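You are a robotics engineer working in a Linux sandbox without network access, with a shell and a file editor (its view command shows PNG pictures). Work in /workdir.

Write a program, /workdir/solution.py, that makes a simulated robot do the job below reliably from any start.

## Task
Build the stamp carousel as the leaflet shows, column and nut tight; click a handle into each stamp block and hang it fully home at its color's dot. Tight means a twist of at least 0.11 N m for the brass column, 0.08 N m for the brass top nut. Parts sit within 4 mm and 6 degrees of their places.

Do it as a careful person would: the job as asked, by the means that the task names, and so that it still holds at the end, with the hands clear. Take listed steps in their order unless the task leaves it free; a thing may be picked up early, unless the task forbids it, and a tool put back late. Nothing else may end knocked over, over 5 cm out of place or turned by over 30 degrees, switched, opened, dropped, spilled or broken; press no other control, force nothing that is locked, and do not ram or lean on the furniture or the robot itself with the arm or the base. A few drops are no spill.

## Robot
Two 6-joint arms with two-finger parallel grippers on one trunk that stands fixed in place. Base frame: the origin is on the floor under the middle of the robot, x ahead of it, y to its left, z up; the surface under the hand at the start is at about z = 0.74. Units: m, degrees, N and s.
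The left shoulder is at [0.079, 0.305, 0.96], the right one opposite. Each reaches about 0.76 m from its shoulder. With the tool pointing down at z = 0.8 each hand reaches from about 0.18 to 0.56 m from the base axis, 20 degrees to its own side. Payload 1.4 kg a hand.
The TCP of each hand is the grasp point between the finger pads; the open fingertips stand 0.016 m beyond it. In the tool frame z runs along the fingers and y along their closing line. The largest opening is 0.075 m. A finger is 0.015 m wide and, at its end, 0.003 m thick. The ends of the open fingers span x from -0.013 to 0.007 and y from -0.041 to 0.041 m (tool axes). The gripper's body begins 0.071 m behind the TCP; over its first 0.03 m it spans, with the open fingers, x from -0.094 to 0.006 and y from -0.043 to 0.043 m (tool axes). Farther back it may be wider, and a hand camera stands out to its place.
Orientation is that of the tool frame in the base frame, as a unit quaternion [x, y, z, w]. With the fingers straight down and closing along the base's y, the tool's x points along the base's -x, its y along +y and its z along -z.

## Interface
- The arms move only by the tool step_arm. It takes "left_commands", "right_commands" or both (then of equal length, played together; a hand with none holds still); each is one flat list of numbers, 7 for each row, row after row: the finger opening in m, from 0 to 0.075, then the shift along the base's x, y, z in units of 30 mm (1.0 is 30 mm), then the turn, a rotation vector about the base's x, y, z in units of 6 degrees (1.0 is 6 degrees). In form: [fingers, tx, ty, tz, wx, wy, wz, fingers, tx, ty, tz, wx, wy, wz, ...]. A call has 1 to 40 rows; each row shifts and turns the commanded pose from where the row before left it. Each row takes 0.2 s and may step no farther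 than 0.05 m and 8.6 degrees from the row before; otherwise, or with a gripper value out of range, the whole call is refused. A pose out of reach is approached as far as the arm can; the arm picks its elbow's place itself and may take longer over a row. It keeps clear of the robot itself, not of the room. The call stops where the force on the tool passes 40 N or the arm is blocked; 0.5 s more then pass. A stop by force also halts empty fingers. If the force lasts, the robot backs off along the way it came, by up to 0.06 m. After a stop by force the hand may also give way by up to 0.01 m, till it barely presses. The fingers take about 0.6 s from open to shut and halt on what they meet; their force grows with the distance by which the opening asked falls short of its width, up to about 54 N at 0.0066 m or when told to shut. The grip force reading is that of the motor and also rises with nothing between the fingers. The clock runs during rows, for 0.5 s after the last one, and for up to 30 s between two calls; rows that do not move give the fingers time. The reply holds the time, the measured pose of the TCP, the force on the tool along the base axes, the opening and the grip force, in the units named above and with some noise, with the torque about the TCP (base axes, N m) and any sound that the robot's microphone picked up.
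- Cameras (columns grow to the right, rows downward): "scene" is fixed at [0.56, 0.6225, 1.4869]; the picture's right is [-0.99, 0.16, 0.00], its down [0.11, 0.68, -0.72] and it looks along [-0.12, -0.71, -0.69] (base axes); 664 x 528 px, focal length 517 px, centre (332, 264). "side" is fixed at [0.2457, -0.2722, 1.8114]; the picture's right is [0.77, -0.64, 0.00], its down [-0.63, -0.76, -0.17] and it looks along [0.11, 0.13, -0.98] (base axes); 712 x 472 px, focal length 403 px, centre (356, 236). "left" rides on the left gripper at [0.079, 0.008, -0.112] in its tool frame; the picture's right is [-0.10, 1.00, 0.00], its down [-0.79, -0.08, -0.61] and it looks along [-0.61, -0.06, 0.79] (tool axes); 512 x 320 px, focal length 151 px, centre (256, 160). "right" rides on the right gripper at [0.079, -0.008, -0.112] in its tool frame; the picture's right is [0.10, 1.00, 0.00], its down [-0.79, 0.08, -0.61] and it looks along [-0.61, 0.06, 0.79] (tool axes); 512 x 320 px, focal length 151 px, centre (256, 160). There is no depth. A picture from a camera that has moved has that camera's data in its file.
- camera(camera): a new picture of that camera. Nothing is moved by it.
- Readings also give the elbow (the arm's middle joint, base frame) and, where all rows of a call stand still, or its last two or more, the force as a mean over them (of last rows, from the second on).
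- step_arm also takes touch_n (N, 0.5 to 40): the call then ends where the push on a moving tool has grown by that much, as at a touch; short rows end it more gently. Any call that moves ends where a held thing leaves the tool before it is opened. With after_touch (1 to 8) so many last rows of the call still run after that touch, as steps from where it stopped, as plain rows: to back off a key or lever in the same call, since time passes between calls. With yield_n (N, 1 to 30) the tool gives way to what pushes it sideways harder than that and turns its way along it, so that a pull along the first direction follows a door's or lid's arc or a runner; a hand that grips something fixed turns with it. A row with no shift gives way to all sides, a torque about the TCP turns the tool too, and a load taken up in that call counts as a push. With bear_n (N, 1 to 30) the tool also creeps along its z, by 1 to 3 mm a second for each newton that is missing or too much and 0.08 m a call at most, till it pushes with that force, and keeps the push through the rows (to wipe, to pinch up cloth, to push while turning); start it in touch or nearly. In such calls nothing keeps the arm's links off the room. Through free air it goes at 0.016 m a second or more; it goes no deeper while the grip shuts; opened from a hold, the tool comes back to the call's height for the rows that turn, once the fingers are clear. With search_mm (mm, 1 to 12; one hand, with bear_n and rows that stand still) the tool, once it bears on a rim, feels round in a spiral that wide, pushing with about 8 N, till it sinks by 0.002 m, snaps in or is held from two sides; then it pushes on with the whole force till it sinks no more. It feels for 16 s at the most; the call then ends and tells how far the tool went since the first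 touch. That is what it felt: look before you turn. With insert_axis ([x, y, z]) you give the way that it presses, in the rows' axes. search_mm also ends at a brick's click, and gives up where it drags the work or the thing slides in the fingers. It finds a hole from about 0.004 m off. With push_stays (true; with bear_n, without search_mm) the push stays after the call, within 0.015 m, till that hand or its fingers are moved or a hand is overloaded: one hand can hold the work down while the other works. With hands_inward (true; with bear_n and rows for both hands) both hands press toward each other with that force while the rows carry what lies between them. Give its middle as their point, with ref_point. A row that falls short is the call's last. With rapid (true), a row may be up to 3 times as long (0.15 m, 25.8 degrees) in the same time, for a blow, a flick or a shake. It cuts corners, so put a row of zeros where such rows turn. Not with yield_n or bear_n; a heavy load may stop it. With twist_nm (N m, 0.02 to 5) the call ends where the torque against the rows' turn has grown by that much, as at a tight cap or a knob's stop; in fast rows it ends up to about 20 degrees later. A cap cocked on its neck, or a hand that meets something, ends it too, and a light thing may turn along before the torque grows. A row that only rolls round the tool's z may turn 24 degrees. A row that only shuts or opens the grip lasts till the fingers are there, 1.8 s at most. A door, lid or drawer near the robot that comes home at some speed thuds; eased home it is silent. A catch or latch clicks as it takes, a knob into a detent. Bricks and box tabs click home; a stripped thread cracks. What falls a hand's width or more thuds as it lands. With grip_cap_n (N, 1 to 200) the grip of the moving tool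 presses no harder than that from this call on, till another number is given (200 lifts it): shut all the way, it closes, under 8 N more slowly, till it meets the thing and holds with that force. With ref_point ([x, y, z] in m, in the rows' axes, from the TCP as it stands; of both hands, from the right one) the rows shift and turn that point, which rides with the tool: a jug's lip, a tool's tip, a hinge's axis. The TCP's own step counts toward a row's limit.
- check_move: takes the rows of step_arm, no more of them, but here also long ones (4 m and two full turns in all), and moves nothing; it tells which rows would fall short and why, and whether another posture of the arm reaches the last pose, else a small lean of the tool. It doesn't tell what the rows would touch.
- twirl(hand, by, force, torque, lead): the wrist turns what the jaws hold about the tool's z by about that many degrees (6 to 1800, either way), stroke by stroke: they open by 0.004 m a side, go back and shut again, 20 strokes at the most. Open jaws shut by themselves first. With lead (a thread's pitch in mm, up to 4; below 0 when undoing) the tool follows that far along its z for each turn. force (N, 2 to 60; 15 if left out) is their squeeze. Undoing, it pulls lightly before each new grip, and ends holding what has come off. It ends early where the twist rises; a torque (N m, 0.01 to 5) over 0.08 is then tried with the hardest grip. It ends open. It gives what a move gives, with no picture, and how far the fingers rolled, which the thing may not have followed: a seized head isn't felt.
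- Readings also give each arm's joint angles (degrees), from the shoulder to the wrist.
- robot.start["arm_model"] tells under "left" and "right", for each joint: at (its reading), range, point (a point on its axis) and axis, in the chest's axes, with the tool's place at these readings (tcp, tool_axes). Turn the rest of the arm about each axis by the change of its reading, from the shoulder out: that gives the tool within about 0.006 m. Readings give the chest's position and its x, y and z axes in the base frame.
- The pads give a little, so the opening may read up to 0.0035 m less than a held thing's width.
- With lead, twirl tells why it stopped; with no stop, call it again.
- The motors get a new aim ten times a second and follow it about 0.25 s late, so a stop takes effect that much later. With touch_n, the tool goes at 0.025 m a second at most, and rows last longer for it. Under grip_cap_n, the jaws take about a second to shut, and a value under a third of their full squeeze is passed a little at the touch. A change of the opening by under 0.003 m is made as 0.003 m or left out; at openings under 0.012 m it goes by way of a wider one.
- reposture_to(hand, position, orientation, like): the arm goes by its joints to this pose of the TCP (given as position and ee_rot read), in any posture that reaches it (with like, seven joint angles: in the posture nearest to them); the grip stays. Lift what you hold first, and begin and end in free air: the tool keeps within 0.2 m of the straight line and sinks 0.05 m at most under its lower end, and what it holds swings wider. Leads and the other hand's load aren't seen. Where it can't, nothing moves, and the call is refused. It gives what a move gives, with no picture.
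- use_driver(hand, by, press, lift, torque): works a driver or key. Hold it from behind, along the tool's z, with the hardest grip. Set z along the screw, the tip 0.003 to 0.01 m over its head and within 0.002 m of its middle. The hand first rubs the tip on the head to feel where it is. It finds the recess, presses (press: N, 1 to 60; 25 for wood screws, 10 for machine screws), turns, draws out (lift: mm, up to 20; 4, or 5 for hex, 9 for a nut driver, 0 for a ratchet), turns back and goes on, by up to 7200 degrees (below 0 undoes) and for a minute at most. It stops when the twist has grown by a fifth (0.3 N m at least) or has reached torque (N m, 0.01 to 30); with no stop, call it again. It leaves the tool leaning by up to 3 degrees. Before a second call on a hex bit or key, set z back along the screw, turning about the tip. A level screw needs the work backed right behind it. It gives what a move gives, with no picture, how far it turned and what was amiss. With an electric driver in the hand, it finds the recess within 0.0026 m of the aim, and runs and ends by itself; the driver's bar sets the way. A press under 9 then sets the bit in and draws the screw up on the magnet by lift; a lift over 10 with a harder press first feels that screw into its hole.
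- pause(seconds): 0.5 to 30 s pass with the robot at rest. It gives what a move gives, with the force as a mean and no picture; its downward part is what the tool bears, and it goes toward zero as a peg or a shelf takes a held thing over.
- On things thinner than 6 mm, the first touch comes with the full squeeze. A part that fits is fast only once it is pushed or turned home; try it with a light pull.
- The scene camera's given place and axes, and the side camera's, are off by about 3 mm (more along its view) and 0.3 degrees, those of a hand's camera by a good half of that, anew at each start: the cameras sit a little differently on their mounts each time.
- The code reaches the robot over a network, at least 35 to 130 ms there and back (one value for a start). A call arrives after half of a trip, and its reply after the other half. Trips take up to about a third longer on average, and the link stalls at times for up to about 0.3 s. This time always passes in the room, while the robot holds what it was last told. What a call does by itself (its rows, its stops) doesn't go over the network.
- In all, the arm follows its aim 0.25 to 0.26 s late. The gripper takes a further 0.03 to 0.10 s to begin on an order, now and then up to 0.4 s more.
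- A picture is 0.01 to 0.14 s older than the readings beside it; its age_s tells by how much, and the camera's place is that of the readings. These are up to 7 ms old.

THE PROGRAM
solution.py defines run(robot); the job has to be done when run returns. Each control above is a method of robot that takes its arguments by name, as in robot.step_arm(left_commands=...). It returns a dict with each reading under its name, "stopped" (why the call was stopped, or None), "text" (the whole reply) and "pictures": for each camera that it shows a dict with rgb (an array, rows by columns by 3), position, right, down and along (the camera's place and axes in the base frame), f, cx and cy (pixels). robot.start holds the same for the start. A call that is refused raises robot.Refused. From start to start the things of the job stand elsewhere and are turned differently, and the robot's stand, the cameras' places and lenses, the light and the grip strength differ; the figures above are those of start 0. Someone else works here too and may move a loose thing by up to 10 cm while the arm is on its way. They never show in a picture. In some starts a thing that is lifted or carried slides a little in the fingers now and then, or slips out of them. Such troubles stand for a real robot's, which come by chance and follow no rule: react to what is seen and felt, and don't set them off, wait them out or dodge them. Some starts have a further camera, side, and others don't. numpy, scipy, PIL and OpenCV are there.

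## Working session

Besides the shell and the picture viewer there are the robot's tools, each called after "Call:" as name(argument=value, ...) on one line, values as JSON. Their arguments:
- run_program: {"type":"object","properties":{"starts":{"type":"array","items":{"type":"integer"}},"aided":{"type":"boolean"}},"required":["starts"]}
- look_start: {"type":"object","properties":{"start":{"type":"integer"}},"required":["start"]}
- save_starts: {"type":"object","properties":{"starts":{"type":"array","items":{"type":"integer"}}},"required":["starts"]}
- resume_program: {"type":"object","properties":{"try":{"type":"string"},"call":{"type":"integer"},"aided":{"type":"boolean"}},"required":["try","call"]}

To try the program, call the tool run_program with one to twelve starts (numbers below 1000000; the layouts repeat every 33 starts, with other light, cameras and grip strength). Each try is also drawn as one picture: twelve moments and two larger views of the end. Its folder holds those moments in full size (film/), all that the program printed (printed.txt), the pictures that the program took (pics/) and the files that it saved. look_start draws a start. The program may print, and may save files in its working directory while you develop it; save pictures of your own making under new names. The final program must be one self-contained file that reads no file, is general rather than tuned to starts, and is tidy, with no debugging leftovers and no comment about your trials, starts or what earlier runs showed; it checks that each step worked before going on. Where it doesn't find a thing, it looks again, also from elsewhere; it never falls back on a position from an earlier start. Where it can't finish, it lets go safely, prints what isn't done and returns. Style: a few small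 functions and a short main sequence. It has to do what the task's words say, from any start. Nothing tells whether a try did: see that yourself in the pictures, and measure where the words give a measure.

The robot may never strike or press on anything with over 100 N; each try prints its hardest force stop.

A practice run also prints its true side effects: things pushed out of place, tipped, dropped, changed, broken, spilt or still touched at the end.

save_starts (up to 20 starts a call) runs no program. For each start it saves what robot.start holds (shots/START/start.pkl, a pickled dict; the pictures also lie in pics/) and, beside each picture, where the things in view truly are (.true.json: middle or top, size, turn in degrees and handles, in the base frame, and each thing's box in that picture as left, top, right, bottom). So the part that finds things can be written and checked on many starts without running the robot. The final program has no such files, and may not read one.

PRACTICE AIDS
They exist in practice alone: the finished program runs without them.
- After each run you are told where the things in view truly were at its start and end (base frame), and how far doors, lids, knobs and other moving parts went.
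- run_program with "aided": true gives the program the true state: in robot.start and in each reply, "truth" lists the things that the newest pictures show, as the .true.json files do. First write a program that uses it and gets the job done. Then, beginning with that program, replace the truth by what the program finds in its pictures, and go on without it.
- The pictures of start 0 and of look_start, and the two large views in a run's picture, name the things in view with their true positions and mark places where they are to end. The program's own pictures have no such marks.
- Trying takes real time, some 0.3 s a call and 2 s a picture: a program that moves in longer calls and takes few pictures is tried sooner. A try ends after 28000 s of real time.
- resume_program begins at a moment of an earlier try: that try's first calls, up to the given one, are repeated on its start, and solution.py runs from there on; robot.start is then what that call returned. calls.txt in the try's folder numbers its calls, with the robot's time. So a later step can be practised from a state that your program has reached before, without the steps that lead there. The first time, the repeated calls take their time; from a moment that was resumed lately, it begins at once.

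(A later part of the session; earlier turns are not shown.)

Call:
run_program(starts=[1,2,3,9,10,14,16,17,21,22,23,32], aided=true)

```text
start 1: the program ran to its end; ended at 2383 s after 1297 calls; force stops 0; side effects: none; picture: runs/033_start1/film.png
truly, at the start (base frame, m): carousel foot middle [0.451, -0.095, 0.755], turned -150.0 degrees; slotted wheel middle [0.581, -0.45, 0.751], turned -176.0 degrees; red stamp block middle [0.574, -0.021, 0.75], turned 74.0 degrees; orange stamp block middle [0.465, 0.253, 0.75], turned 177.0 degrees; yellow stamp block middle [0.535, 0.051, 0.75], turned -46.0 degrees; green stamp block middle [0.391, 0.056, 0.75], turned -93.0 degrees; blue stamp block middle [0.457, 0.119, 0.75], turned -98.0 degrees; purple stamp block middle [0.631, 0.157, 0.75], turned -13.0 degrees; brass column middle [0.494, -0.258, 0.754], turned 135.0 degrees; brass top nut middle [0.335, -0.21, 0.752], turned 12.0 degrees; stamp handle middle [0.348, -0.264, 0.752], turned -9.0 degrees; stamp handle middle [0.279, -0.322, 0.752], turned -9.0 degrees; stamp handle middle [0.407, -0.51, 0.752], turned 54.0 degrees; stamp handle middle [0.395, -0.255, 0.751], turned 86.0 degrees; stamp handle middle [0.398, -0.36, 0.774], turned -90.0 degrees; stamp handle middle [0.453, -0.357, 0.752], turned 157.0 degrees
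truly, at the end (base frame, m): carousel foot middle [0.407, -0.106, 0.755], turned -157.0 degrees; slotted wheel middle [0.406, -0.106, 0.856], turned -131.0 degrees; red stamp block middle [0.366, -0.069, 0.809], turned 27.0 degrees; orange stamp block middle [0.418, -0.052, 0.809], turned 170.0 degrees; yellow stamp block middle [0.459, -0.09, 0.809], turned -161.0 degrees; green stamp block middle [0.447, -0.143, 0.809], turned 132.0 degrees; blue stamp block middle [0.396, -0.16, 0.809], turned -108.0 degrees; purple stamp block middle [0.354, -0.124, 0.809], turned -69.0 degrees; brass column middle [0.407, -0.106, 0.819], turned -103.0 degrees; brass top nut middle [0.407, -0.106, 0.88], turned -179.0 degrees; stamp handle middle [0.447, -0.143, 0.841], turned -139.0 degrees; stamp handle middle [0.354, -0.124, 0.841], turned -43.0 degrees; stamp handle middle [0.418, -0.052, 0.841], turned -146.0 degrees; stamp handle middle [0.459, -0.09, 0.841], turned 42.0 degrees; stamp handle middle [0.366, -0.069, 0.841], turned -56.0 degrees; stamp handle middle [0.396, -0.16, 0.841], turned -116.0 degrees
Trouble: (practice: recovery from a failed seat)
Trouble: the handle does not go in
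Trouble: the handle does not go in
Trouble: the handle is not where it should be
DONE

start 2: the program ran to its end; ended at 1719 s after 883 calls; force stops 0; side effects: none; picture: runs/033_start2/film.png
truly, at the start (base frame, m): carousel foot middle [0.357, 0.062, 0.755], turned -9.0 degrees; slotted wheel middle [0.636, -0.382, 0.751], turned 163.0 degrees; red stamp block middle [0.689, 0.219, 0.75], turned 23.0 degrees; orange stamp block middle [0.445, 0.345, 0.75], turned 27.0 degrees; yellow stamp block middle [0.652, -0.035, 0.75], turned -171.0 degrees; green stamp block middle [0.582, 0.221, 0.75], turned -100.0 degrees; blue stamp block middle [0.483, 0.192, 0.75], turned 42.0 degrees; purple stamp block middle [0.498, 0.273, 0.75], turned 12.0 degrees; brass column middle [0.617, 0.082, 0.754], turned 48.0 degrees; brass top nut middle [0.563, -0.17, 0.752], turned -144.0 degrees; stamp handle middle [0.518, 0.035, 0.752], turned 75.0 degrees; stamp handle middle [0.341, -0.219, 0.752], turned 177.0 degrees; stamp handle middle [0.392, -0.265, 0.774], turned -90.0 degrees; stamp handle middle [0.561, -0.044, 0.752], turned 121.0 degrees; stamp handle middle [0.448, -0.21, 0.774], turned -90.0 degrees; stamp handle middle [0.465, -0.348, 0.752], turned 94.0 degrees
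truly, at the end (base frame, m): carousel foot middle [0.409, 0.143, 0.755], turned -79.0 degrees; slotted wheel middle [0.409, 0.143, 0.856], turned -122.0 degrees; red stamp block middle [0.362, 0.172, 0.809], turned 82.0 degrees; orange stamp block middle [0.411, 0.198, 0.809], turned 52.0 degrees; yellow stamp block middle [0.458, 0.168, 0.809], turned -30.0 degrees; green stamp block middle [0.455, 0.113, 0.809], turned -85.0 degrees; blue stamp block middle [0.406, 0.088, 0.809], turned 3.0 degrees; purple stamp block middle [0.36, 0.118, 0.809], turned -55.0 degrees; brass column middle [0.409, 0.143, 0.819], turned 155.0 degrees; brass top nut middle [0.409, 0.143, 0.88], turned 31.0 degrees; stamp handle middle [0.406, 0.088, 0.841], turned -162.0 degrees; stamp handle middle [0.36, 0.118, 0.841], turned -108.0 degrees; stamp handle middle [0.455, 0.113, 0.841], turned -6.0 degrees; stamp handle middle [0.458, 0.168, 0.841], turned -49.0 degrees; stamp handle middle [0.362, 0.172, 0.841], turned 57.0 degrees; stamp handle middle [0.411, 0.198, 0.841], turned -85.0 degrees
Trouble: (practice: recovery from a failed seat)
DONE

start 3: the program ran to its end; ended at 476 s after 192 calls; force stops 0; side effects: none; picture: runs/033_start3/film.png
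truly, at the start (base frame, m): carousel foot middle [0.453, -0.177, 0.755], turned 78.0 degrees; slotted wheel middle [0.598, -0.613, 0.751], turned 107.0 degrees; red stamp block middle [0.616, 0.015, 0.75], turned 79.0 degrees; orange stamp block middle [0.493, 0.085, 0.75], turned 122.0 degrees; yellow stamp block middle [0.656, -0.099, 0.75], turned -62.0 degrees; green stamp block middle [0.52, -0.012, 0.75], turned -107.0 degrees; blue stamp block middle [0.422, 0.005, 0.75], turned 49.0 degrees; purple stamp block middle [0.672, 0.177, 0.75], turned -141.0 degrees; brass column middle [0.687, -0.217, 0.754], turned -133.0 degrees; brass top nut middle [0.454, -0.566, 0.752], turned 51.0 degrees; stamp handle middle [0.324, -0.241, 0.752], turned 97.0 degrees; stamp handle middle [0.351, -0.339, 0.751], turned 160.0 degrees; stamp handle middle [0.335, -0.427, 0.752], turned 98.0 degrees; stamp handle middle [0.538, -0.375, 0.752], turned -28.0 degrees; stamp handle middle [0.448, -0.41, 0.774], turned -90.0 degrees; stamp handle middle [0.372, -0.498, 0.752], turned -20.0 degrees
truly, at the end (base frame, m): carousel foot middle [0.405, -0.126, 0.755], turned 83.0 degrees; slotted wheel middle [0.598, -0.613, 0.751], turned 107.0 degrees; red stamp block middle [0.616, 0.015, 0.75], turned 79.0 degrees; orange stamp block middle [0.493, 0.085, 0.75], turned 122.0 degrees; yellow stamp block middle [0.656, -0.099, 0.75], turned -62.0 degrees; green stamp block middle [0.52, -0.012, 0.75], turned -107.0 degrees; blue stamp block middle [0.422, 0.005, 0.75], turned 49.0 degrees; purple stamp block middle [0.672, 0.177, 0.75], turned -141.0 degrees; brass column middle [0.729, -0.156, 0.753], turned 20.0 degrees; brass top nut middle [0.454, -0.566, 0.752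], turned 51.0 degrees; stamp handle middle [0.324, -0.241, 0.752], turned 97.0 degrees; stamp handle middle [0.351, -0.339, 0.751], turned 160.0 degrees; stamp handle middle [0.335, -0.427, 0.752], turned 98.0 degrees; stamp handle middle [0.538, -0.375, 0.752], turned -28.0 degrees; stamp handle middle [0.448, -0.41, 0.774], turned -90.0 degrees; stamp handle middle [0.372, -0.498, 0.752], turned -20.0 degrees
Trouble: the right hand missed its hold
Trouble: no hand can take the column where it belongs
Trouble: no hand can take the column where it belongs
Trouble: no hand can take the column where it belongs
Trouble: no hand can take the column where it belongs
Trouble: no hand can take the column where it belongs
Trouble: no hand can take the column where it belongs
Trouble: no hand can take the column where it belongs
NOT DONE screw the column on

start 9: the program ran to its end; ended at 1818 s after 981 calls; force stops 0; side effects: none; picture: runs/033_start9/film.png
truly, at the start (base frame, m): carousel foot middle [0.596, -0.186, 0.755], turned -82.0 degrees; slotted wheel middle [0.598, -0.458, 0.751], turned -2.0 degrees; red stamp block middle [0.507, 0.148, 0.75], turned 67.0 degrees; orange stamp block middle [0.336, 0.224, 0.75], turned 24.0 degrees; yellow stamp block middle [0.578, 0.046, 0.75], turned 68.0 degrees; green stamp block middle [0.413, 0.007, 0.75], turned -110.0 degrees; blue stamp block middle [0.347, 0.057, 0.75], turned -31.0 degrees; purple stamp block middle [0.485, 0.059, 0.75], turned -9.0 degrees; brass column middle [0.342, -0.125, 0.754], turned -30.0 degrees; brass top nut middle [0.453, -0.529, 0.752], turned -116.0 degrees; stamp handle middle [0.315, -0.21, 0.752], turned 16.0 degrees; stamp handle middle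 [0.281, -0.381, 0.752], turned 169.0 degrees; stamp handle middle [0.315, -0.49, 0.752], turned 54.0 degrees; stamp handle middle [0.522, -0.336, 0.752], turned 32.0 degrees; stamp handle middle [0.423, -0.244, 0.752], turned -101.0 degrees; stamp handle middle [0.468, -0.434, 0.752], turned 160.0 degrees
truly, at the end (base frame, m): carousel foot middle [0.386, 0.183, 0.755], turned -71.0 degrees; slotted wheel middle [0.386, 0.184, 0.856], turned 160.0 degrees; red stamp block middle [0.405, 0.235, 0.809], turned 37.0 degrees; orange stamp block middle [0.44, 0.192, 0.809], turned -37.0 degrees; yellow stamp block middle [0.421, 0.142, 0.809], turned -12.0 degrees; green stamp block middle [0.367, 0.132, 0.809], turned 172.0 degrees; blue stamp block middle [0.332, 0.174, 0.809], turned 28.0 degrees; purple stamp block middle [0.352, 0.227, 0.809], turned 51.0 degrees; brass column middle [0.386, 0.183, 0.819], turned 94.0 degrees; brass top nut middle [0.386, 0.183, 0.88], turned 67.0 degrees; stamp handle middle [0.44, 0.192, 0.841], turned -60.0 degrees; stamp handle middle [0.367, 0.132, 0.841], turned 155.0 degrees; stamp handle middle [0.332, 0.174, 0.841], turned -140.0 degrees; stamp handle middle [0.405, 0.235, 0.841], turned -130.0 degrees; stamp handle middle [0.352, 0.227, 0.841], turned -86.0 degrees; stamp handle middle [0.421, 0.142, 0.841], turned -29.0 degrees
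Trouble: (practice: recovery from a failed seat)
Trouble: the handle does not click into the orange block
DONE

start 10: the program ran to its end; ended at 2060 s after 1110 calls; force stops 0; side effects: none; picture: runs/033_start10/film.png
truly, at the start (base frame, m): carousel foot middle [0.505, 0.276, 0.755], turned 171.0 degrees; slotted wheel middle [0.581, -0.11, 0.751], turned 125.0 degrees; red stamp block middle [0.463, 0.428, 0.75], turned 179.0 degrees; orange stamp block middle [0.286, 0.518, 0.75], turned -116.0 degrees; yellow stamp block middle [0.555, 0.395, 0.75], turned -135.0 degrees; green stamp block middle [0.346, 0.216, 0.75], turned -166.0 degrees; blue stamp block middle [0.318, 0.359, 0.75], turned -123.0 degrees; purple stamp block middle [0.43, 0.619, 0.75], turned 76.0 degrees; brass column middle [0.426, -0.047, 0.754], turned 43.0 degrees; brass top nut middle [0.36, -0.26, 0.752], turned 52.0 degrees; stamp handle middle [0.246, 0.08, 0.774], turned -84.0 degrees; stamp handle middle [0.251, 0.026, 0.774], turned -84.0 degrees; stamp handle middle [0.312, -0.127, 0.752], turned 27.0 degrees; stamp handle middle [0.393, 0.054, 0.752], turned 120.0 degrees; stamp handle middle [0.307, 0.031, 0.774], turned -84.0 degrees; stamp handle middle [0.41, -0.164, 0.752], turned -71.0 degrees
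truly, at the end (base frame, m): carousel foot middle [0.455, 0.146, 0.755], turned 145.0 degrees; slotted wheel middle [0.455, 0.146, 0.856], turned -180.0 degrees; red stamp block middle [0.455, 0.201, 0.809], turned 77.0 degrees; orange stamp block middle [0.503, 0.173, 0.809], turned -145.0 degrees; yellow stamp block middle [0.502, 0.118, 0.809], turned -83.0 degrees; green stamp block middle [0.454, 0.092, 0.809], turned 152.0 degrees; blue stamp block middle [0.407, 0.12, 0.809], turned 166.0 degrees; purple stamp block middle [0.407, 0.174, 0.809], turned -80.0 degrees; brass column middle [0.455, 0.146, 0.819], turned -138.0 degrees; brass top nut middle [0.455, 0.146, 0.88], turned -31.0 degrees; stamp handle middle [0.407, 0.174, 0.841], turned -127.0 degrees; stamp handle middle [0.455, 0.201, 0.841], turned -109.0 degrees; stamp handle middle [0.407, 0.12, 0.841], turned -45.0 degrees; stamp handle middle [0.502, 0.118, 0.841], turned -165.0 degrees; stamp handle middle [0.503, 0.173, 0.841], turned -30.0 degrees; stamp handle middle [0.454, 0.092, 0.841], turned -110.0 degrees
Trouble: (practice: recovery from a failed seat)
Trouble: the wheel is not where it should be
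Trouble: the handle does not click into the yellow block
DONE

start 14: the program ran to its end; ended at 3087 s after 1424 calls; force stops 0; side effects: none; picture: runs/033_start14/film.png
truly, at the start (base frame, m): carousel foot middle [0.376, -0.184, 0.755], turned -146.0 degrees; slotted wheel middle [0.685, -0.524, 0.751], turned -110.0 degrees; red stamp block middle [0.559, 0.083, 0.75], turned -43.0 degrees; orange stamp block middle [0.432, 0.208, 0.75], turned -128.0 degrees; yellow stamp block middle [0.541, -0.169, 0.75], turned -74.0 degrees; green stamp block middle [0.466, -0.019, 0.75], turned 7.0 degrees; blue stamp block middle [0.343, 0.077, 0.75], turned 101.0 degrees; purple stamp block middle [0.577, 0.252, 0.75], turned -54.0 degrees; brass column middle [0.643, -0.163, 0.754], turned 157.0 degrees; brass top nut middle [0.549, -0.436, 0.752], turned 117.0 degrees; stamp handle middle [0.355, -0.32, 0.752], turned -72.0 degrees; stamp handle middle [0.392, -0.41, 0.774], turned -90.0 degrees; stamp handle middle [0.321, -0.448, 0.752], turned -46.0 degrees; stamp handle middle [0.561, -0.369, 0.752], turned 44.0 degrees; stamp handle middle [0.448, -0.41, 0.774], turned -90.0 degrees; stamp handle middle [0.476, -0.527, 0.752], turned 33.0 degrees
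truly, at the end (base frame, m): carousel foot middle [0.404, -0.13, 0.755], turned -150.0 degrees; slotted wheel middle [0.404, -0.13, 0.856], turned -58.0 degrees; red stamp block middle [0.356, -0.159, 0.809], turned -119.0 degrees; orange stamp block middle [0.355, -0.103, 0.809], turned -153.0 degrees; yellow stamp block middle [0.424, -0.047, 0.759], turned -163.0 degrees; green stamp block middle [0.452, -0.099, 0.809], turned 23.0 degrees; blue stamp block middle [0.452, -0.157, 0.809], turned -62.0 degrees; purple stamp block middle [0.407, -0.186, 0.809], turned 86.0 degrees; brass column middle [0.404, -0.13, 0.819], turned 147.0 degrees; brass top nut middle [0.404, -0.13, 0.88], turned -158.0 degrees; stamp handle middle [0.401, -0.075, 0.841], turned -82.0 degrees; stamp handle middle [0.452, -0.157, 0.841], turned 117.0 degrees; stamp handle middle [0.355, -0.103, 0.841], turned 149.0 degrees; stamp handle middle [0.407, -0.186, 0.841], turned 142.0 degrees; stamp handle middle [0.452, -0.099, 0.841], turned -21.0 degrees; stamp handle middle [0.356, -0.159, 0.841], turned -172.0 degrees
Trouble: the column is not where it should be
Trouble: the column is not where it should be
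Trouble: the column is not where it should be
Trouble: the column is not where it should be
Trouble: the column is not where it should be
Trouble: the column is not where it should be
Trouble: the column is not where it should be
Trouble: the right arm stopped: stopped in row 6 (right hand): the held thing left the tool; the commanded pose is now the measured one
Trouble: (practice: recovery from a failed seat)
Trouble: the right arm stopped: stopped in row 8 (right hand): the held thing left the tool; the commanded pose is now the measured one
Trouble: the red stamp is not where it should be
Trouble: the handle is not where it should be
Trouble: the right hand missed its hold
Trouble: the purple stamp is not where it should be
Trouble: the green stamp is not where it should be
Trouble: the green stamp is not where it should be
Trouble: the wheel is not where it should be
Trouble: the wheel is not where it should be
DONE

start 16: the program ran to its end; ended at 2406 s after 1283 calls; force stops 0; side effects: none; picture: runs/033_start16/film.png
truly, at the start (base frame, m): carousel foot middle [0.346, -0.148, 0.755], turned -177.0 degrees; slotted wheel middle [0.58, -0.346, 0.751], turned -2.0 degrees; red stamp block middle [0.601, 0.09, 0.75], turned 7.0 degrees; orange stamp block middle [0.379, 0.29, 0.75], turned 55.0 degrees; yellow stamp block middle [0.479, 0.042, 0.75], turned -63.0 degrees; green stamp block middle [0.329, -0.032, 0.75], turned -66.0 degrees; blue stamp block middle [0.389, 0.034, 0.75], turned -179.0 degrees; purple stamp block middle [0.572, 0.252, 0.75], turned 170.0 degrees; brass column middle [0.631, -0.07, 0.754], turned -145.0 degrees; brass top nut middle [0.567, -0.546, 0.752], turned -26.0 degrees; stamp handle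 middle [0.301, -0.32, 0.752], turned -89.0 degrees; stamp handle middle [0.284, -0.394, 0.752], turned 131.0 degrees; stamp handle middle [0.361, -0.571, 0.752], turned 33.0 degrees; stamp handle middle [0.398, -0.305, 0.774], turned -90.0 degrees; stamp handle middle [0.444, -0.372, 0.752], turned 107.0 degrees; stamp handle middle [0.462, -0.501, 0.752], turned -59.0 degrees
truly, at the end (base frame, m): carousel foot middle [0.406, 0.162, 0.755], turned -141.0 degrees; slotted wheel middle [0.407, 0.162, 0.856], turned 49.0 degrees; red stamp block middle [0.448, 0.125, 0.809], turned 81.0 degrees; orange stamp block middle [0.396, 0.108, 0.809], turned 43.0 degrees; yellow stamp block middle [0.355, 0.145, 0.809], turned 53.0 degrees; green stamp block middle [0.365, 0.196, 0.809], turned -93.0 degrees; blue stamp block middle [0.417, 0.215, 0.809], turned -118.0 degrees; purple stamp block middle [0.458, 0.18, 0.809], turned -159.0 degrees; brass column middle [0.406, 0.162, 0.819], turned -117.0 degrees; brass top nut middle [0.406, 0.162, 0.88], turned 66.0 degrees; stamp handle middle [0.417, 0.215, 0.841], turned -29.0 degrees; stamp handle middle [0.365, 0.196, 0.841], turned -174.0 degrees; stamp handle middle [0.458, 0.18, 0.841], turned -134.0 degrees; stamp handle middle [0.448, 0.125, 0.841], turned 61.0 degrees; stamp handle middle [0.355, 0.145, 0.841], turned -168.0 degrees; stamp handle middle [0.396, 0.108, 0.841], turned 107.0 degrees
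Trouble: the right arm stopped: stopped in row 7 (right hand): the held thing left the tool; the commanded pose is now the measured one
Trouble: (practice: recovery from a failed seat)
Trouble: the right hand missed its hold
Trouble: something is in the way of the right hand
Trouble: the right arm stopped: stopped in row 6 (right hand): the held thing left the tool; the commanded pose is now the measured one
Trouble: the handle does not click into the green block
DONE

start 17: the program ran to its end; ended at 2438 s after 1216 calls; force stops 0; side effects: none; picture: runs/033_start17/film.png
truly, at the start (base frame, m): carousel foot middle [0.468, 0.047, 0.755], turned -80.0 degrees; slotted wheel middle [0.591, -0.244, 0.751], turned 169.0 degrees; red stamp block middle [0.515, 0.155, 0.75], turned 94.0 degrees; orange stamp block middle [0.306, 0.243, 0.75], turned -117.0 degrees; yellow stamp block middle [0.604, 0.115, 0.75], turned -130.0 degrees; green stamp block middle [0.483, 0.238, 0.75], turned -144.0 degrees; blue stamp block middle [0.369, 0.211, 0.75], turned -94.0 degrees; purple stamp block middle [0.665, 0.325, 0.75], turned 151.0 degrees; brass column middle [0.609, -0.002, 0.754], turned 66.0 degrees; brass top nut middle [0.551, -0.407, 0.752], turned 58.0 degrees; stamp handle middle [0.324, -0.044, 0.752], turned -51.0 degrees; stamp handle middle [0.28, -0.175, 0.752], turned -158.0 degrees; stamp handle middle [0.268, -0.302, 0.752], turned 14.0 degrees; stamp handle middle [0.428, -0.139, 0.751], turned -33.0 degrees; stamp handle middle [0.463, -0.179, 0.752], turned -114.0 degrees; stamp handle middle [0.46, -0.278, 0.752], turned -102.0 degrees
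truly, at the end (base frame, m): carousel foot middle [0.385, 0.144, 0.755], turned -89.0 degrees; slotted wheel middle [0.384, 0.144, 0.856], turned -127.0 degrees; red stamp block middle [0.34, 0.176, 0.809], turned -7.0 degrees; orange stamp block middle [0.39, 0.198, 0.809], turned -157.0 degrees; yellow stamp block middle [0.435, 0.165, 0.809], turned -124.0 degrees; green stamp block middle [0.429, 0.112, 0.809], turned -148.0 degrees; blue stamp block middle [0.377, 0.089, 0.809], turned -145.0 degrees; purple stamp block middle [0.334, 0.122, 0.809], turned 147.0 degrees; brass column middle [0.385, 0.144, 0.819], turned -157.0 degrees; brass top nut middle [0.385, 0.144, 0.88], turned 79.0 degrees; stamp handle middle [0.34, 0.176, 0.841], turned 100.0 degrees; stamp handle middle [0.429, 0.112, 0.841], turned -58.0 degrees; stamp handle middle [0.39, 0.198, 0.841], turned -100.0 degrees; stamp handle middle [0.435, 0.165, 0.841], turned -133.0 degrees; stamp handle middle [0.377, 0.089, 0.841], turned -152.0 degrees; stamp handle middle [0.334, 0.122, 0.841], turned -50.0 degrees
Trouble: the handle is not where it should be
Trouble: the handle is not where it should be
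Trouble: the handle is not where it should be
Trouble: (practice: recovery from a failed seat)
Trouble: the handle is not where it should be
Trouble: the handle is not where it should be
Trouble: the handle is not where it should be
Trouble: the left hand finds no free way
DONE

start 21: the program ran to its end; ended at 2010 s after 1056 calls; force stops 0; side effects: none; picture: runs/033_start21/film.png
truly, at the start (base frame, m): carousel foot middle [0.556, -0.212, 0.755], turned 46.0 degrees; slotted wheel middle [0.617, -0.593, 0.751], turned -60.0 degrees; red stamp block middle [0.567, 0.139, 0.75], turned 131.0 degrees; orange stamp block middle [0.404, 0.112, 0.75], turned -141.0 degrees; yellow stamp block middle [0.587, 0.001, 0.75], turned 45.0 degrees; green stamp block middle [0.519, -0.039, 0.75], turned 91.0 degrees; blue stamp block middle [0.37, 0.038, 0.75], turned -158.0 degrees; purple stamp block middle [0.677, 0.234, 0.75], turned -104.0 degrees; brass column middle [0.698, -0.038, 0.754], turned -46.0 degrees; brass top nut middle [0.467, -0.565, 0.752], turned -28.0 degrees; stamp handle middle [0.417, -0.274, 0.752], turned -107.0 degrees; stamp handle middle [0.354, -0.37, 0.751], turned 121.0 degrees; stamp handle middle [0.362, -0.536, 0.752], turned -61.0 degrees; stamp handle middle [0.493, -0.362, 0.751], turned -31.0 degrees; stamp handle middle [0.448, -0.41, 0.774], turned -90.0 degrees; stamp handle middle [0.461, -0.497, 0.757], turned -124.0 degrees
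truly, at the end (base frame, m): carousel foot middle [0.403, -0.125, 0.755], turned -53.0 degrees; slotted wheel middle [0.403, -0.126, 0.856], turned -29.0 degrees; red stamp block middle [0.374, -0.174, 0.809], turned 12.0 degrees; orange stamp block middle [0.348, -0.126, 0.809], turned -140.0 degrees; yellow stamp block middle [0.375, -0.079, 0.809], turned -28.0 degrees; green stamp block middle [0.431, -0.078, 0.809], turned 130.0 degrees; blue stamp block middle [0.458, -0.126, 0.809], turned 146.0 degrees; purple stamp block middle [0.43, -0.173, 0.809], turned -156.0 degrees; brass column middle [0.403, -0.125, 0.819], turned 13.0 degrees; brass top nut middle [0.403, -0.125, 0.88], turned -178.0 degrees; stamp handle middle [0.43, -0.173, 0.841], turned 129.0 degrees; stamp handle middle [0.375, -0.079, 0.841], turned -147.0 degrees; stamp handle middle [0.348, -0.126, 0.841], turned -65.0 degrees; stamp handle middle [0.431, -0.078, 0.841], turned -44.0 degrees; stamp handle middle [0.374, -0.174, 0.841], turned -82.0 degrees; stamp handle middle [0.458, -0.126, 0.841], turned 62.0 degrees
Trouble: (practice: recovery from a failed seat)
DONE

start 22: the program ran to its end; ended at 2012 s after 1089 calls; force stops 0; side effects: none; picture: runs/033_start22/film.png
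truly, at the start (base frame, m): carousel foot middle [0.524, -0.111, 0.755], turned -3.0 degrees; slotted wheel middle [0.634, -0.417, 0.751], turned -7.0 degrees; red stamp block middle [0.576, 0.229, 0.75], turned -162.0 degrees; orange stamp block middle [0.45, 0.336, 0.75], turned -77.0 degrees; yellow stamp block middle [0.501, 0.073, 0.75], turned -2.0 degrees; green stamp block middle [0.403, 0.034, 0.75], turned -55.0 degrees; blue stamp block middle [0.307, 0.188, 0.75], turned -128.0 degrees; purple stamp block middle [0.563, 0.321, 0.75], turned -150.0 degrees; brass column middle [0.641, -0.041, 0.754], turned -67.0 degrees; brass top nut middle [0.304, -0.387, 0.752], turned 26.0 degrees; stamp handle middle [0.306, -0.113, 0.752], turned 151.0 degrees; stamp handle middle [0.271, -0.261, 0.752], turned -108.0 degrees; stamp handle middle [0.271, -0.306, 0.751], turned 74.0 degrees; stamp handle middle [0.387, -0.08, 0.752], turned 164.0 degrees; stamp handle middle [0.398, -0.26, 0.774], turned -90.0 degrees; stamp handle middle [0.42, -0.374, 0.752], turned -104.0 degrees
truly, at the end (base frame, m): carousel foot middle [0.407, 0.159, 0.755], turned -77.0 degrees; slotted wheel middle [0.407, 0.159, 0.856], turned 51.0 degrees; red stamp block middle [0.45, 0.125, 0.809], turned -4.0 degrees; orange stamp block middle [0.398, 0.105, 0.809], turned -132.0 degrees; yellow stamp block middle [0.356, 0.141, 0.809], turned -62.0 degrees; green stamp block middle [0.364, 0.193, 0.809], turned 36.0 degrees; blue stamp block middle [0.415, 0.213, 0.809], turned -93.0 degrees; purple stamp block middle [0.459, 0.178, 0.809], turned -130.0 degrees; brass column middle [0.407, 0.159, 0.819], turned 158.0 degrees; brass top nut middle [0.407, 0.159, 0.88],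 turned 158.0 degrees; stamp handle middle [0.459, 0.178, 0.841], turned -112.0 degrees; stamp handle middle [0.356, 0.141, 0.841], turned -177.0 degrees; stamp handle middle [0.364, 0.193, 0.841], turned -160.0 degrees; stamp handle middle [0.398, 0.105, 0.841], turned -171.0 degrees; stamp handle middle [0.45, 0.125, 0.841], turned -100.0 degrees; stamp handle middle [0.415, 0.213, 0.841], turned 77.0 degrees
Trouble: (practice: recovery from a failed seat)
Trouble: the left arm stopped: out of reach
DONE

start 23: the program ran to its end; ended at 2093 s after 1048 calls; force stops 0; side effects: none; picture: runs/033_start23/film.png
truly, at the start (base frame, m): carousel foot middle [0.557, -0.064, 0.755], turned 3.0 degrees; slotted wheel middle [0.576, -0.456, 0.751], turned -11.0 degrees; red stamp block middle [0.671, 0.224, 0.75], turned -108.0 degrees; orange stamp block middle [0.498, 0.378, 0.75], turned 17.0 degrees; yellow stamp block middle [0.53, 0.067, 0.75], turned -148.0 degrees; green stamp block middle [0.457, 0.117, 0.75], turned 143.0 degrees; blue stamp block middle [0.565, 0.176, 0.75], turned 139.0 degrees; purple stamp block middle [0.761, 0.298, 0.75], turned -155.0 degrees; brass column middle [0.619, -0.235, 0.754], turned -114.0 degrees; brass top nut middle [0.378, -0.459, 0.752], turned 163.0 degrees; stamp handle middle [0.392, -0.139, 0.752], turned 114.0 degrees; stamp handle middle [0.392, -0.26, 0.774], turned -90.0 degrees; stamp handle middle [0.323, -0.322, 0.752], turned -165.0 degrees; stamp handle middle [0.527, -0.186, 0.752], turned 137.0 degrees; stamp handle middle [0.529, -0.276, 0.752], turned 38.0 degrees; stamp handle middle [0.406, -0.389, 0.752], turned 97.0 degrees
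truly, at the end (base frame, m): carousel foot middle [0.406, 0.14, 0.755], turned 15.0 degrees; slotted wheel middle [0.407, 0.14, 0.856], turned 62.0 degrees; red stamp block middle [0.456, 0.114, 0.809], turned -139.0 degrees; orange stamp block middle [0.408, 0.085, 0.809], turned 37.0 degrees; yellow stamp block middle [0.36, 0.112, 0.809], turned -172.0 degrees; green stamp block middle [0.358, 0.165, 0.809], turned 134.0 degrees; blue stamp block middle [0.404, 0.194, 0.809], turned 157.0 degrees; purple stamp block middle [0.453, 0.169, 0.809], turned -172.0 degrees; brass column middle [0.406, 0.14, 0.819], turned 93.0 degrees; brass top nut middle [0.406, 0.14, 0.88], turned -174.0 degrees; stamp handle middle [0.404, 0.194, 0.841], turned 49.0 degrees; stamp handle middle [0.456, 0.114, 0.841], turned -40.0 degrees; stamp handle middle [0.408, 0.085, 0.841], turned -88.0 degrees; stamp handle middle [0.36, 0.112, 0.841], turned 159.0 degrees; stamp handle middle [0.453, 0.169, 0.841], turned -123.0 degrees; stamp handle middle [0.358, 0.165, 0.841], turned 42.0 degrees
Trouble: the right arm stopped: stopped in row 11 (right hand): the held thing left the tool; the commanded pose is now the measured one
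Trouble: (practice: recovery from a failed seat)
Trouble: the right arm stopped: stopped in row 32 (right hand): the held thing left the tool; the commanded pose is now the measured one
DONE

start 32: the program ran to its end; ended at 2220 s after 1172 calls; force stops 0; side effects: none; picture: runs/033_start32/film.png
truly, at the start (base frame, m): carousel foot middle [0.516, -0.151, 0.755], turned 111.0 degrees; slotted wheel middle [0.729, -0.484, 0.751], turned 0.0 degrees; red stamp block middle [0.635, 0.091, 0.75], turned -98.0 degrees; orange stamp block middle [0.502, 0.257, 0.75], turned -24.0 degrees; yellow stamp block middle [0.575, 0.046, 0.75], turned -74.0 degrees; green stamp block middle [0.551, -0.019, 0.75], turned 57.0 degrees; blue stamp block middle [0.422, 0.049, 0.75], turned -119.0 degrees; purple stamp block middle [0.704, 0.255, 0.75], turned 33.0 degrees; brass column middle [0.679, -0.121, 0.754], turned 103.0 degrees; brass top nut middle [0.525, -0.536, 0.752], turned -43.0 degrees; stamp handle middle [0.442, -0.305, 0.774], turned -90.0 degrees; stamp handle middle [0.398, -0.371, 0.755], turned -150.0 degrees; stamp handle middle [0.403, -0.525, 0.752], turned -26.0 degrees; stamp handle middle [0.583, -0.302, 0.752], turned 96.0 degrees; stamp handle middle [0.498, -0.36, 0.774], turned -90.0 degrees; stamp handle middle [0.47, -0.539, 0.752], turned 74.0 degrees
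truly, at the end (base frame, m): carousel foot middle [0.434, 0.138, 0.755], turned 143.0 degrees; slotted wheel middle [0.434, 0.139, 0.856], turned 76.0 degrees; red stamp block middle [0.488, 0.125, 0.809], turned -25.0 degrees; orange stamp block middle [0.449, 0.086, 0.809], turned -52.0 degrees; yellow stamp block middle [0.396, 0.099, 0.809], turned -62.0 degrees; green stamp block middle [0.381, 0.153, 0.809], turned 71.0 degrees; blue stamp block middle [0.419, 0.191, 0.809], turned 166.0 degrees; purple stamp block middle [0.472, 0.178, 0.809], turned 59.0 degrees; brass column middle [0.434, 0.138, 0.819], turned -143.0 degrees; brass top nut middle [0.434, 0.138, 0.88], turned 99.0 degrees; stamp handle middle [0.488, 0.125, 0.841], turned 12.0 degrees; stamp handle middle [0.396, 0.099, 0.841], turned -152.0 degrees; stamp handle middle [0.449, 0.086, 0.841], turned -162.0 degrees; stamp handle middle [0.419, 0.191, 0.841], turned 2.0 degrees; stamp handle middle [0.472, 0.178, 0.841], turned 27.0 degrees; stamp handle middle [0.381, 0.153, 0.841], turned 136.0 degrees
Trouble: (practice: recovery from a failed seat)
Trouble: the handle does not go in
Trouble: the left arm stopped: stopped in row 1 (right hand): the held thing left the tool; the commanded pose is now the measured one
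Trouble: the right arm stopped: stopped in row 7 (right hand): the held thing left the tool; the commanded pose is now the measured one
DONE
```

```bash
cd /workdir; cat tmp/s7_*.txt | grep '\*\*' | cut -c1-200; sed -n '/===== click a handle into the yellow/,$p' runs/033_start14/notes.txt | cut -c1-175 | grep -v "route"
```

```text
029_start1 311 6 / 6 0.59 0.59 0.63 **82/92 d34 0.34** 0.54 0.70 14s
031_start0 22 6 / 6 **nut [(np.float64(0.6133760320480569), array([ 0.388, -0.506,  0.752]))] [0.39, -0.495, 0.752]** 0.68 0.56 0.61 0.56 0.56 0.55 12s
031_start13 699 3 / 3 **180/89 d24 0.40** 0.62 0.66 11s
031_start21 85 6 / 6 0.62 0.61 0.63 0.58 **MISSING 0 [ 0.45 -0.41  0.77]** 0.53 15s
031_start15 22 6 / 6 **column [(np.float64(0.3549872700573618), array([ 0.337, -0.332,  0.753]))] [0.338, -0.332, 0.753]** 0.71 0.64 0.60 0.71 0.78 0.63 15s
===== click a handle into the yellow block call 1267 t 2772.5
#1267 t=2772 move yellow block
#1267 t=2772 pick R yellow block
  #1269 meas yellow block sc 0.92 d[1.3 -0.6 0.1] r0.1 at [541.6 -168.6 740.7] true-[0.5 0.6 1.2] tilt 1.4/0 
  #1273 meas yellow block sc 0.88 d[-0.6 1.0 0.1] r0.1 at [541.1 -167.5 740.8] true-[-0.1 1.6 1.3] tilt 1.4/0 
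  #1281 meas yellow block sc 0.77 d[0.3 2.5 0.8] r1.9 in hand [-2.7 0.9 6.5] a[-0.03  0.   -1.  ] true-[-0.6 3.0 0.6] tilt 0.8/0 
#1281 t=2799 put R
  #1283 meas yellow block sc 0.07 d[0.0 0.0 0.0] r0.0 in hand [-2.7 0.9 6.5] a[-0.03  0.   -1.  ] true-[-3.7 1.9 3.9] tilt 0.5/1 FAILED
  #1288 meas yellow block sc 0.17 d[3.9 0.6 -0.2] r0.2 at [369.3 44.5 739.8] true-[0.3 3.5 0.3] tilt 0.0/0 
#1288 t=2816 pick R handle
  #1290 meas handle sc 0.57 d[0.1 -0.3 0.1] r1.4 at [365.0 -347.3 752.7] true-[-0.0 0.4 0.4] tilt 90.5/90 
  #1292 meas handle sc 0.56 d[-0.3 0.2 0.1] r1.1 at [364.0 -347.4 753.2] true-[-0.6 0.5 0.7] tilt 91.0/90 
  #1296 meas handle sc 0.49 d[0.0 0.7 0.3] r1.1 in hand [-8.4 0.2 5.8] a[ 1.   -0.02  0.01] true-[-0.9 1.0 0.4] tilt 91.7/90 
#1296 t=2859 put R
  #1298 meas handle sc 0.55 d[-0.1 0.2 -0.4] r0.9 in hand [-8.2 0.2 6.2] a[ 1.   -0.01 -0.01] true-[-2.0 0.1 1.1] tilt 89.4/89 
  #1303 meas handle sc 0.59 d[5.4 -0.9 0.2] r7.6 at [421.0 -639.6 746.4] true-[-1.5 -0.7 -0.8] tilt 82.6/82 
#1303 t=2869 pick R handle
  #1305 meas handle sc 0.64 d[0.1 1.1 0.0] r0.6 at [421.2 -638.3 746.0] true-[-1.3 0.5 -0.9] tilt 82.0/82 
  #1308 meas handle sc 0.63 d[-0.1 -0.7 0.1] r0.5 at [421.1 -639.1 746.6] true-[-1.4 -0.2 -0.6] tilt 82.6/82 
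  #1312 meas handle sc 0.61 d[1.0 1.0 1.5] r2.0 in hand [-4.7 0.1 8.3] a[ 0.97  0.03 -0.26] true-[-1.7 0.1 1.1] tilt 81.7/82 
#1312 t=2882 hand_over handle
  #1316 meas handle sc 0.59 d[-0.1 0.3 0.7] r0.4 in hand [-4.1 0.5 7.8] a[ 0.97  0.03 -0.26] true-[-1.3 0.6 2.5] tilt 49.7/50 
  #1319 meas handle sc 0.46 d[0.1 -0.0 -1.0] r0.9 in hand [-4.8 0.5 8.2] a[ 0.97  0.02 -0.24] true-[-0.9 0.6 0.8] tilt 50.6/50 
#1327 t=2908 seat L yellow block
  #1331 meas handle sc 0.53 d[-0.3 0.4 0.1] r0.6 in hand [-3.0 0.1 2.9] a[-0.01  0.01 -1.  ] true-[-1.5 1.6 1.8] tilt 0.7/2 
  #1331 meas yellow block sc 0.92 d[-0.2 -2.2 0.6] r0.1 at [369.1 42.3 740.4] true-[0.1 1.3 0.9] tilt 0.1/0 
   rim  [-9.0 -8.1 0.6] [ 1.1 -0.6  7.1]
   peck [0.0 0.0 0.0] [-1.1 0.0 -6.7] [-0.3 -0.3  1.9]
#1342 t=2934 pressed l [364.7  44.4 801.1] lean 1 yaw -45 F [0.0, 0.1, 17.3] Tz -0.02 w 0.0235  heard: snap
CHECKPOINT 15 call 1345
===== hang the yellow stamp call 1345 t 2939.3
#1345 t=2939 pick R yellow stamp
  #1348 meas yellow stamp sc 0.54 d[-2.4 1.5 -0.1] r0.5 at [365.6 43.9 739.9] true-[-0.4 1.8 0.4] tilt 0.4/0 
  #1351 meas yellow stamp sc 0.60 d[-0.5 1.5 0.2] r0.8 at [365.0 45.4 740.1] true-[-1.0 3.3 0.6] tilt 0.6/0 
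  #1358 meas yellow stamp sc 0.62 d[0.7 1.0 1.0] r1.5 in hand [-6.2 1.0 10.1] a[-0.03 -0.   -1.  ] true-[0.1 1.8 -0.1] tilt 2.0/1 
  #1361 meas yellow stamp sc 0.20 d[-0.2 -0.1 1.2] r0.2 in hand [-5.9 1.0 9.0] a[-0.03 -0.   -1.  ] true-[0.3 1.0 1.0] tilt 0.9/1 
  #1361 meas wheel sc 0.14 d[2.6 -1.8 0.1] r0.2 at [405.8 -132.4 846.0] true-[1.8 -1.4 1.0] tilt 0.0/0 
  #1366 meas yellow stamp sc 0.25 d[-0.3 0.4 0.9] r0.7 in hand [-5.2 1.3 8.0] a[-0.02 -0.01 -1.  ] true-[0.6 2.3 1.1] tilt 1.3/1 
  #1366 meas wheel sc 0.08 d[0.0 0.0 0.0] r0.0 at [405.8 -132.4 846.0] true-[1.8 -1.4 1.0] tilt 0.0/0 FAILED
TROUBLE the wheel is not where it should be
#1367 t=2982 survey 
  #1390 meas yellow stamp sc 0.17 d[-0.6 -0.9 -0.5] r0.7 in hand [-5.1 0.6 8.6] a[-0.03 -0.01 -1.  ] true-[-20.2 21.3 57.9] tilt 0.4/96 
  #1390 meas wheel sc 0.63 d[-2.1 1.9 -0.0] r0.1 at [403.7 -130.5 846.0] true-[-0.3 -0.5 1.0] tilt 0.0/0 
  #1395 meas yellow stamp sc 0.20 d[-0.1 0.1 0.6] r0.0 in hand [-5.0 0.6 8.0] a[-0.03 -0.   -1.  ] true-[-21.6 7.5 60.4] tilt 0.5/96 
  #1395 meas wheel sc 0.63 d[-0.0 0.1 0.0] r0.0 at [403.7 -130.4 846.0] true-[-0.3 -0.4 1.0] tilt 0.0/0 
#1398 t=3042 down r 52.0 r [395. -79. 874.] lean 2 yaw -0 F [1.3, 4.0, -0.3] Tz 0.01 w 0.0232  heard: snapheard: pop
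  #1404 meas wheel sc 0.64 d[-0.3 0.1 -0.1] r1.2 at [403.5 -130.2 845.9] true-[-0.5 -0.2 0.9] tilt 0.0/0 
   hanging yellow 0.80 [-0.3 0.8 0.0] r 55.8
CHECKPOINT 16 call 1404
===== check the stamps call 1404 t 3047.9
  #1424 meas wheel sc 0.53 d[-0.7 0.9 0.2] r0.9 at [402.7 -129.3 846.1] true-[-1.3 0.7 1.1] tilt 0.0/0 
   hanging red 0.66 [-0.2 -0.0 0.1] r 55.2
   hanging orange 0.43 [0.1 0.7 0.2] r 55.2
   hanging yellow 0.55 [-1.4 0.6 0.1] r 55.6
   hanging green 0.39 [1.8 2.4 0.2] r 57.7
   hanging blue 0.62 [0.4 -1.4 0.1] r 56.0
   hanging purple 0.83 [1.4 -1.2 0.1] r 56.3
CHECKPOINT 17 call 1424
END call 1424 t 3087.1
```

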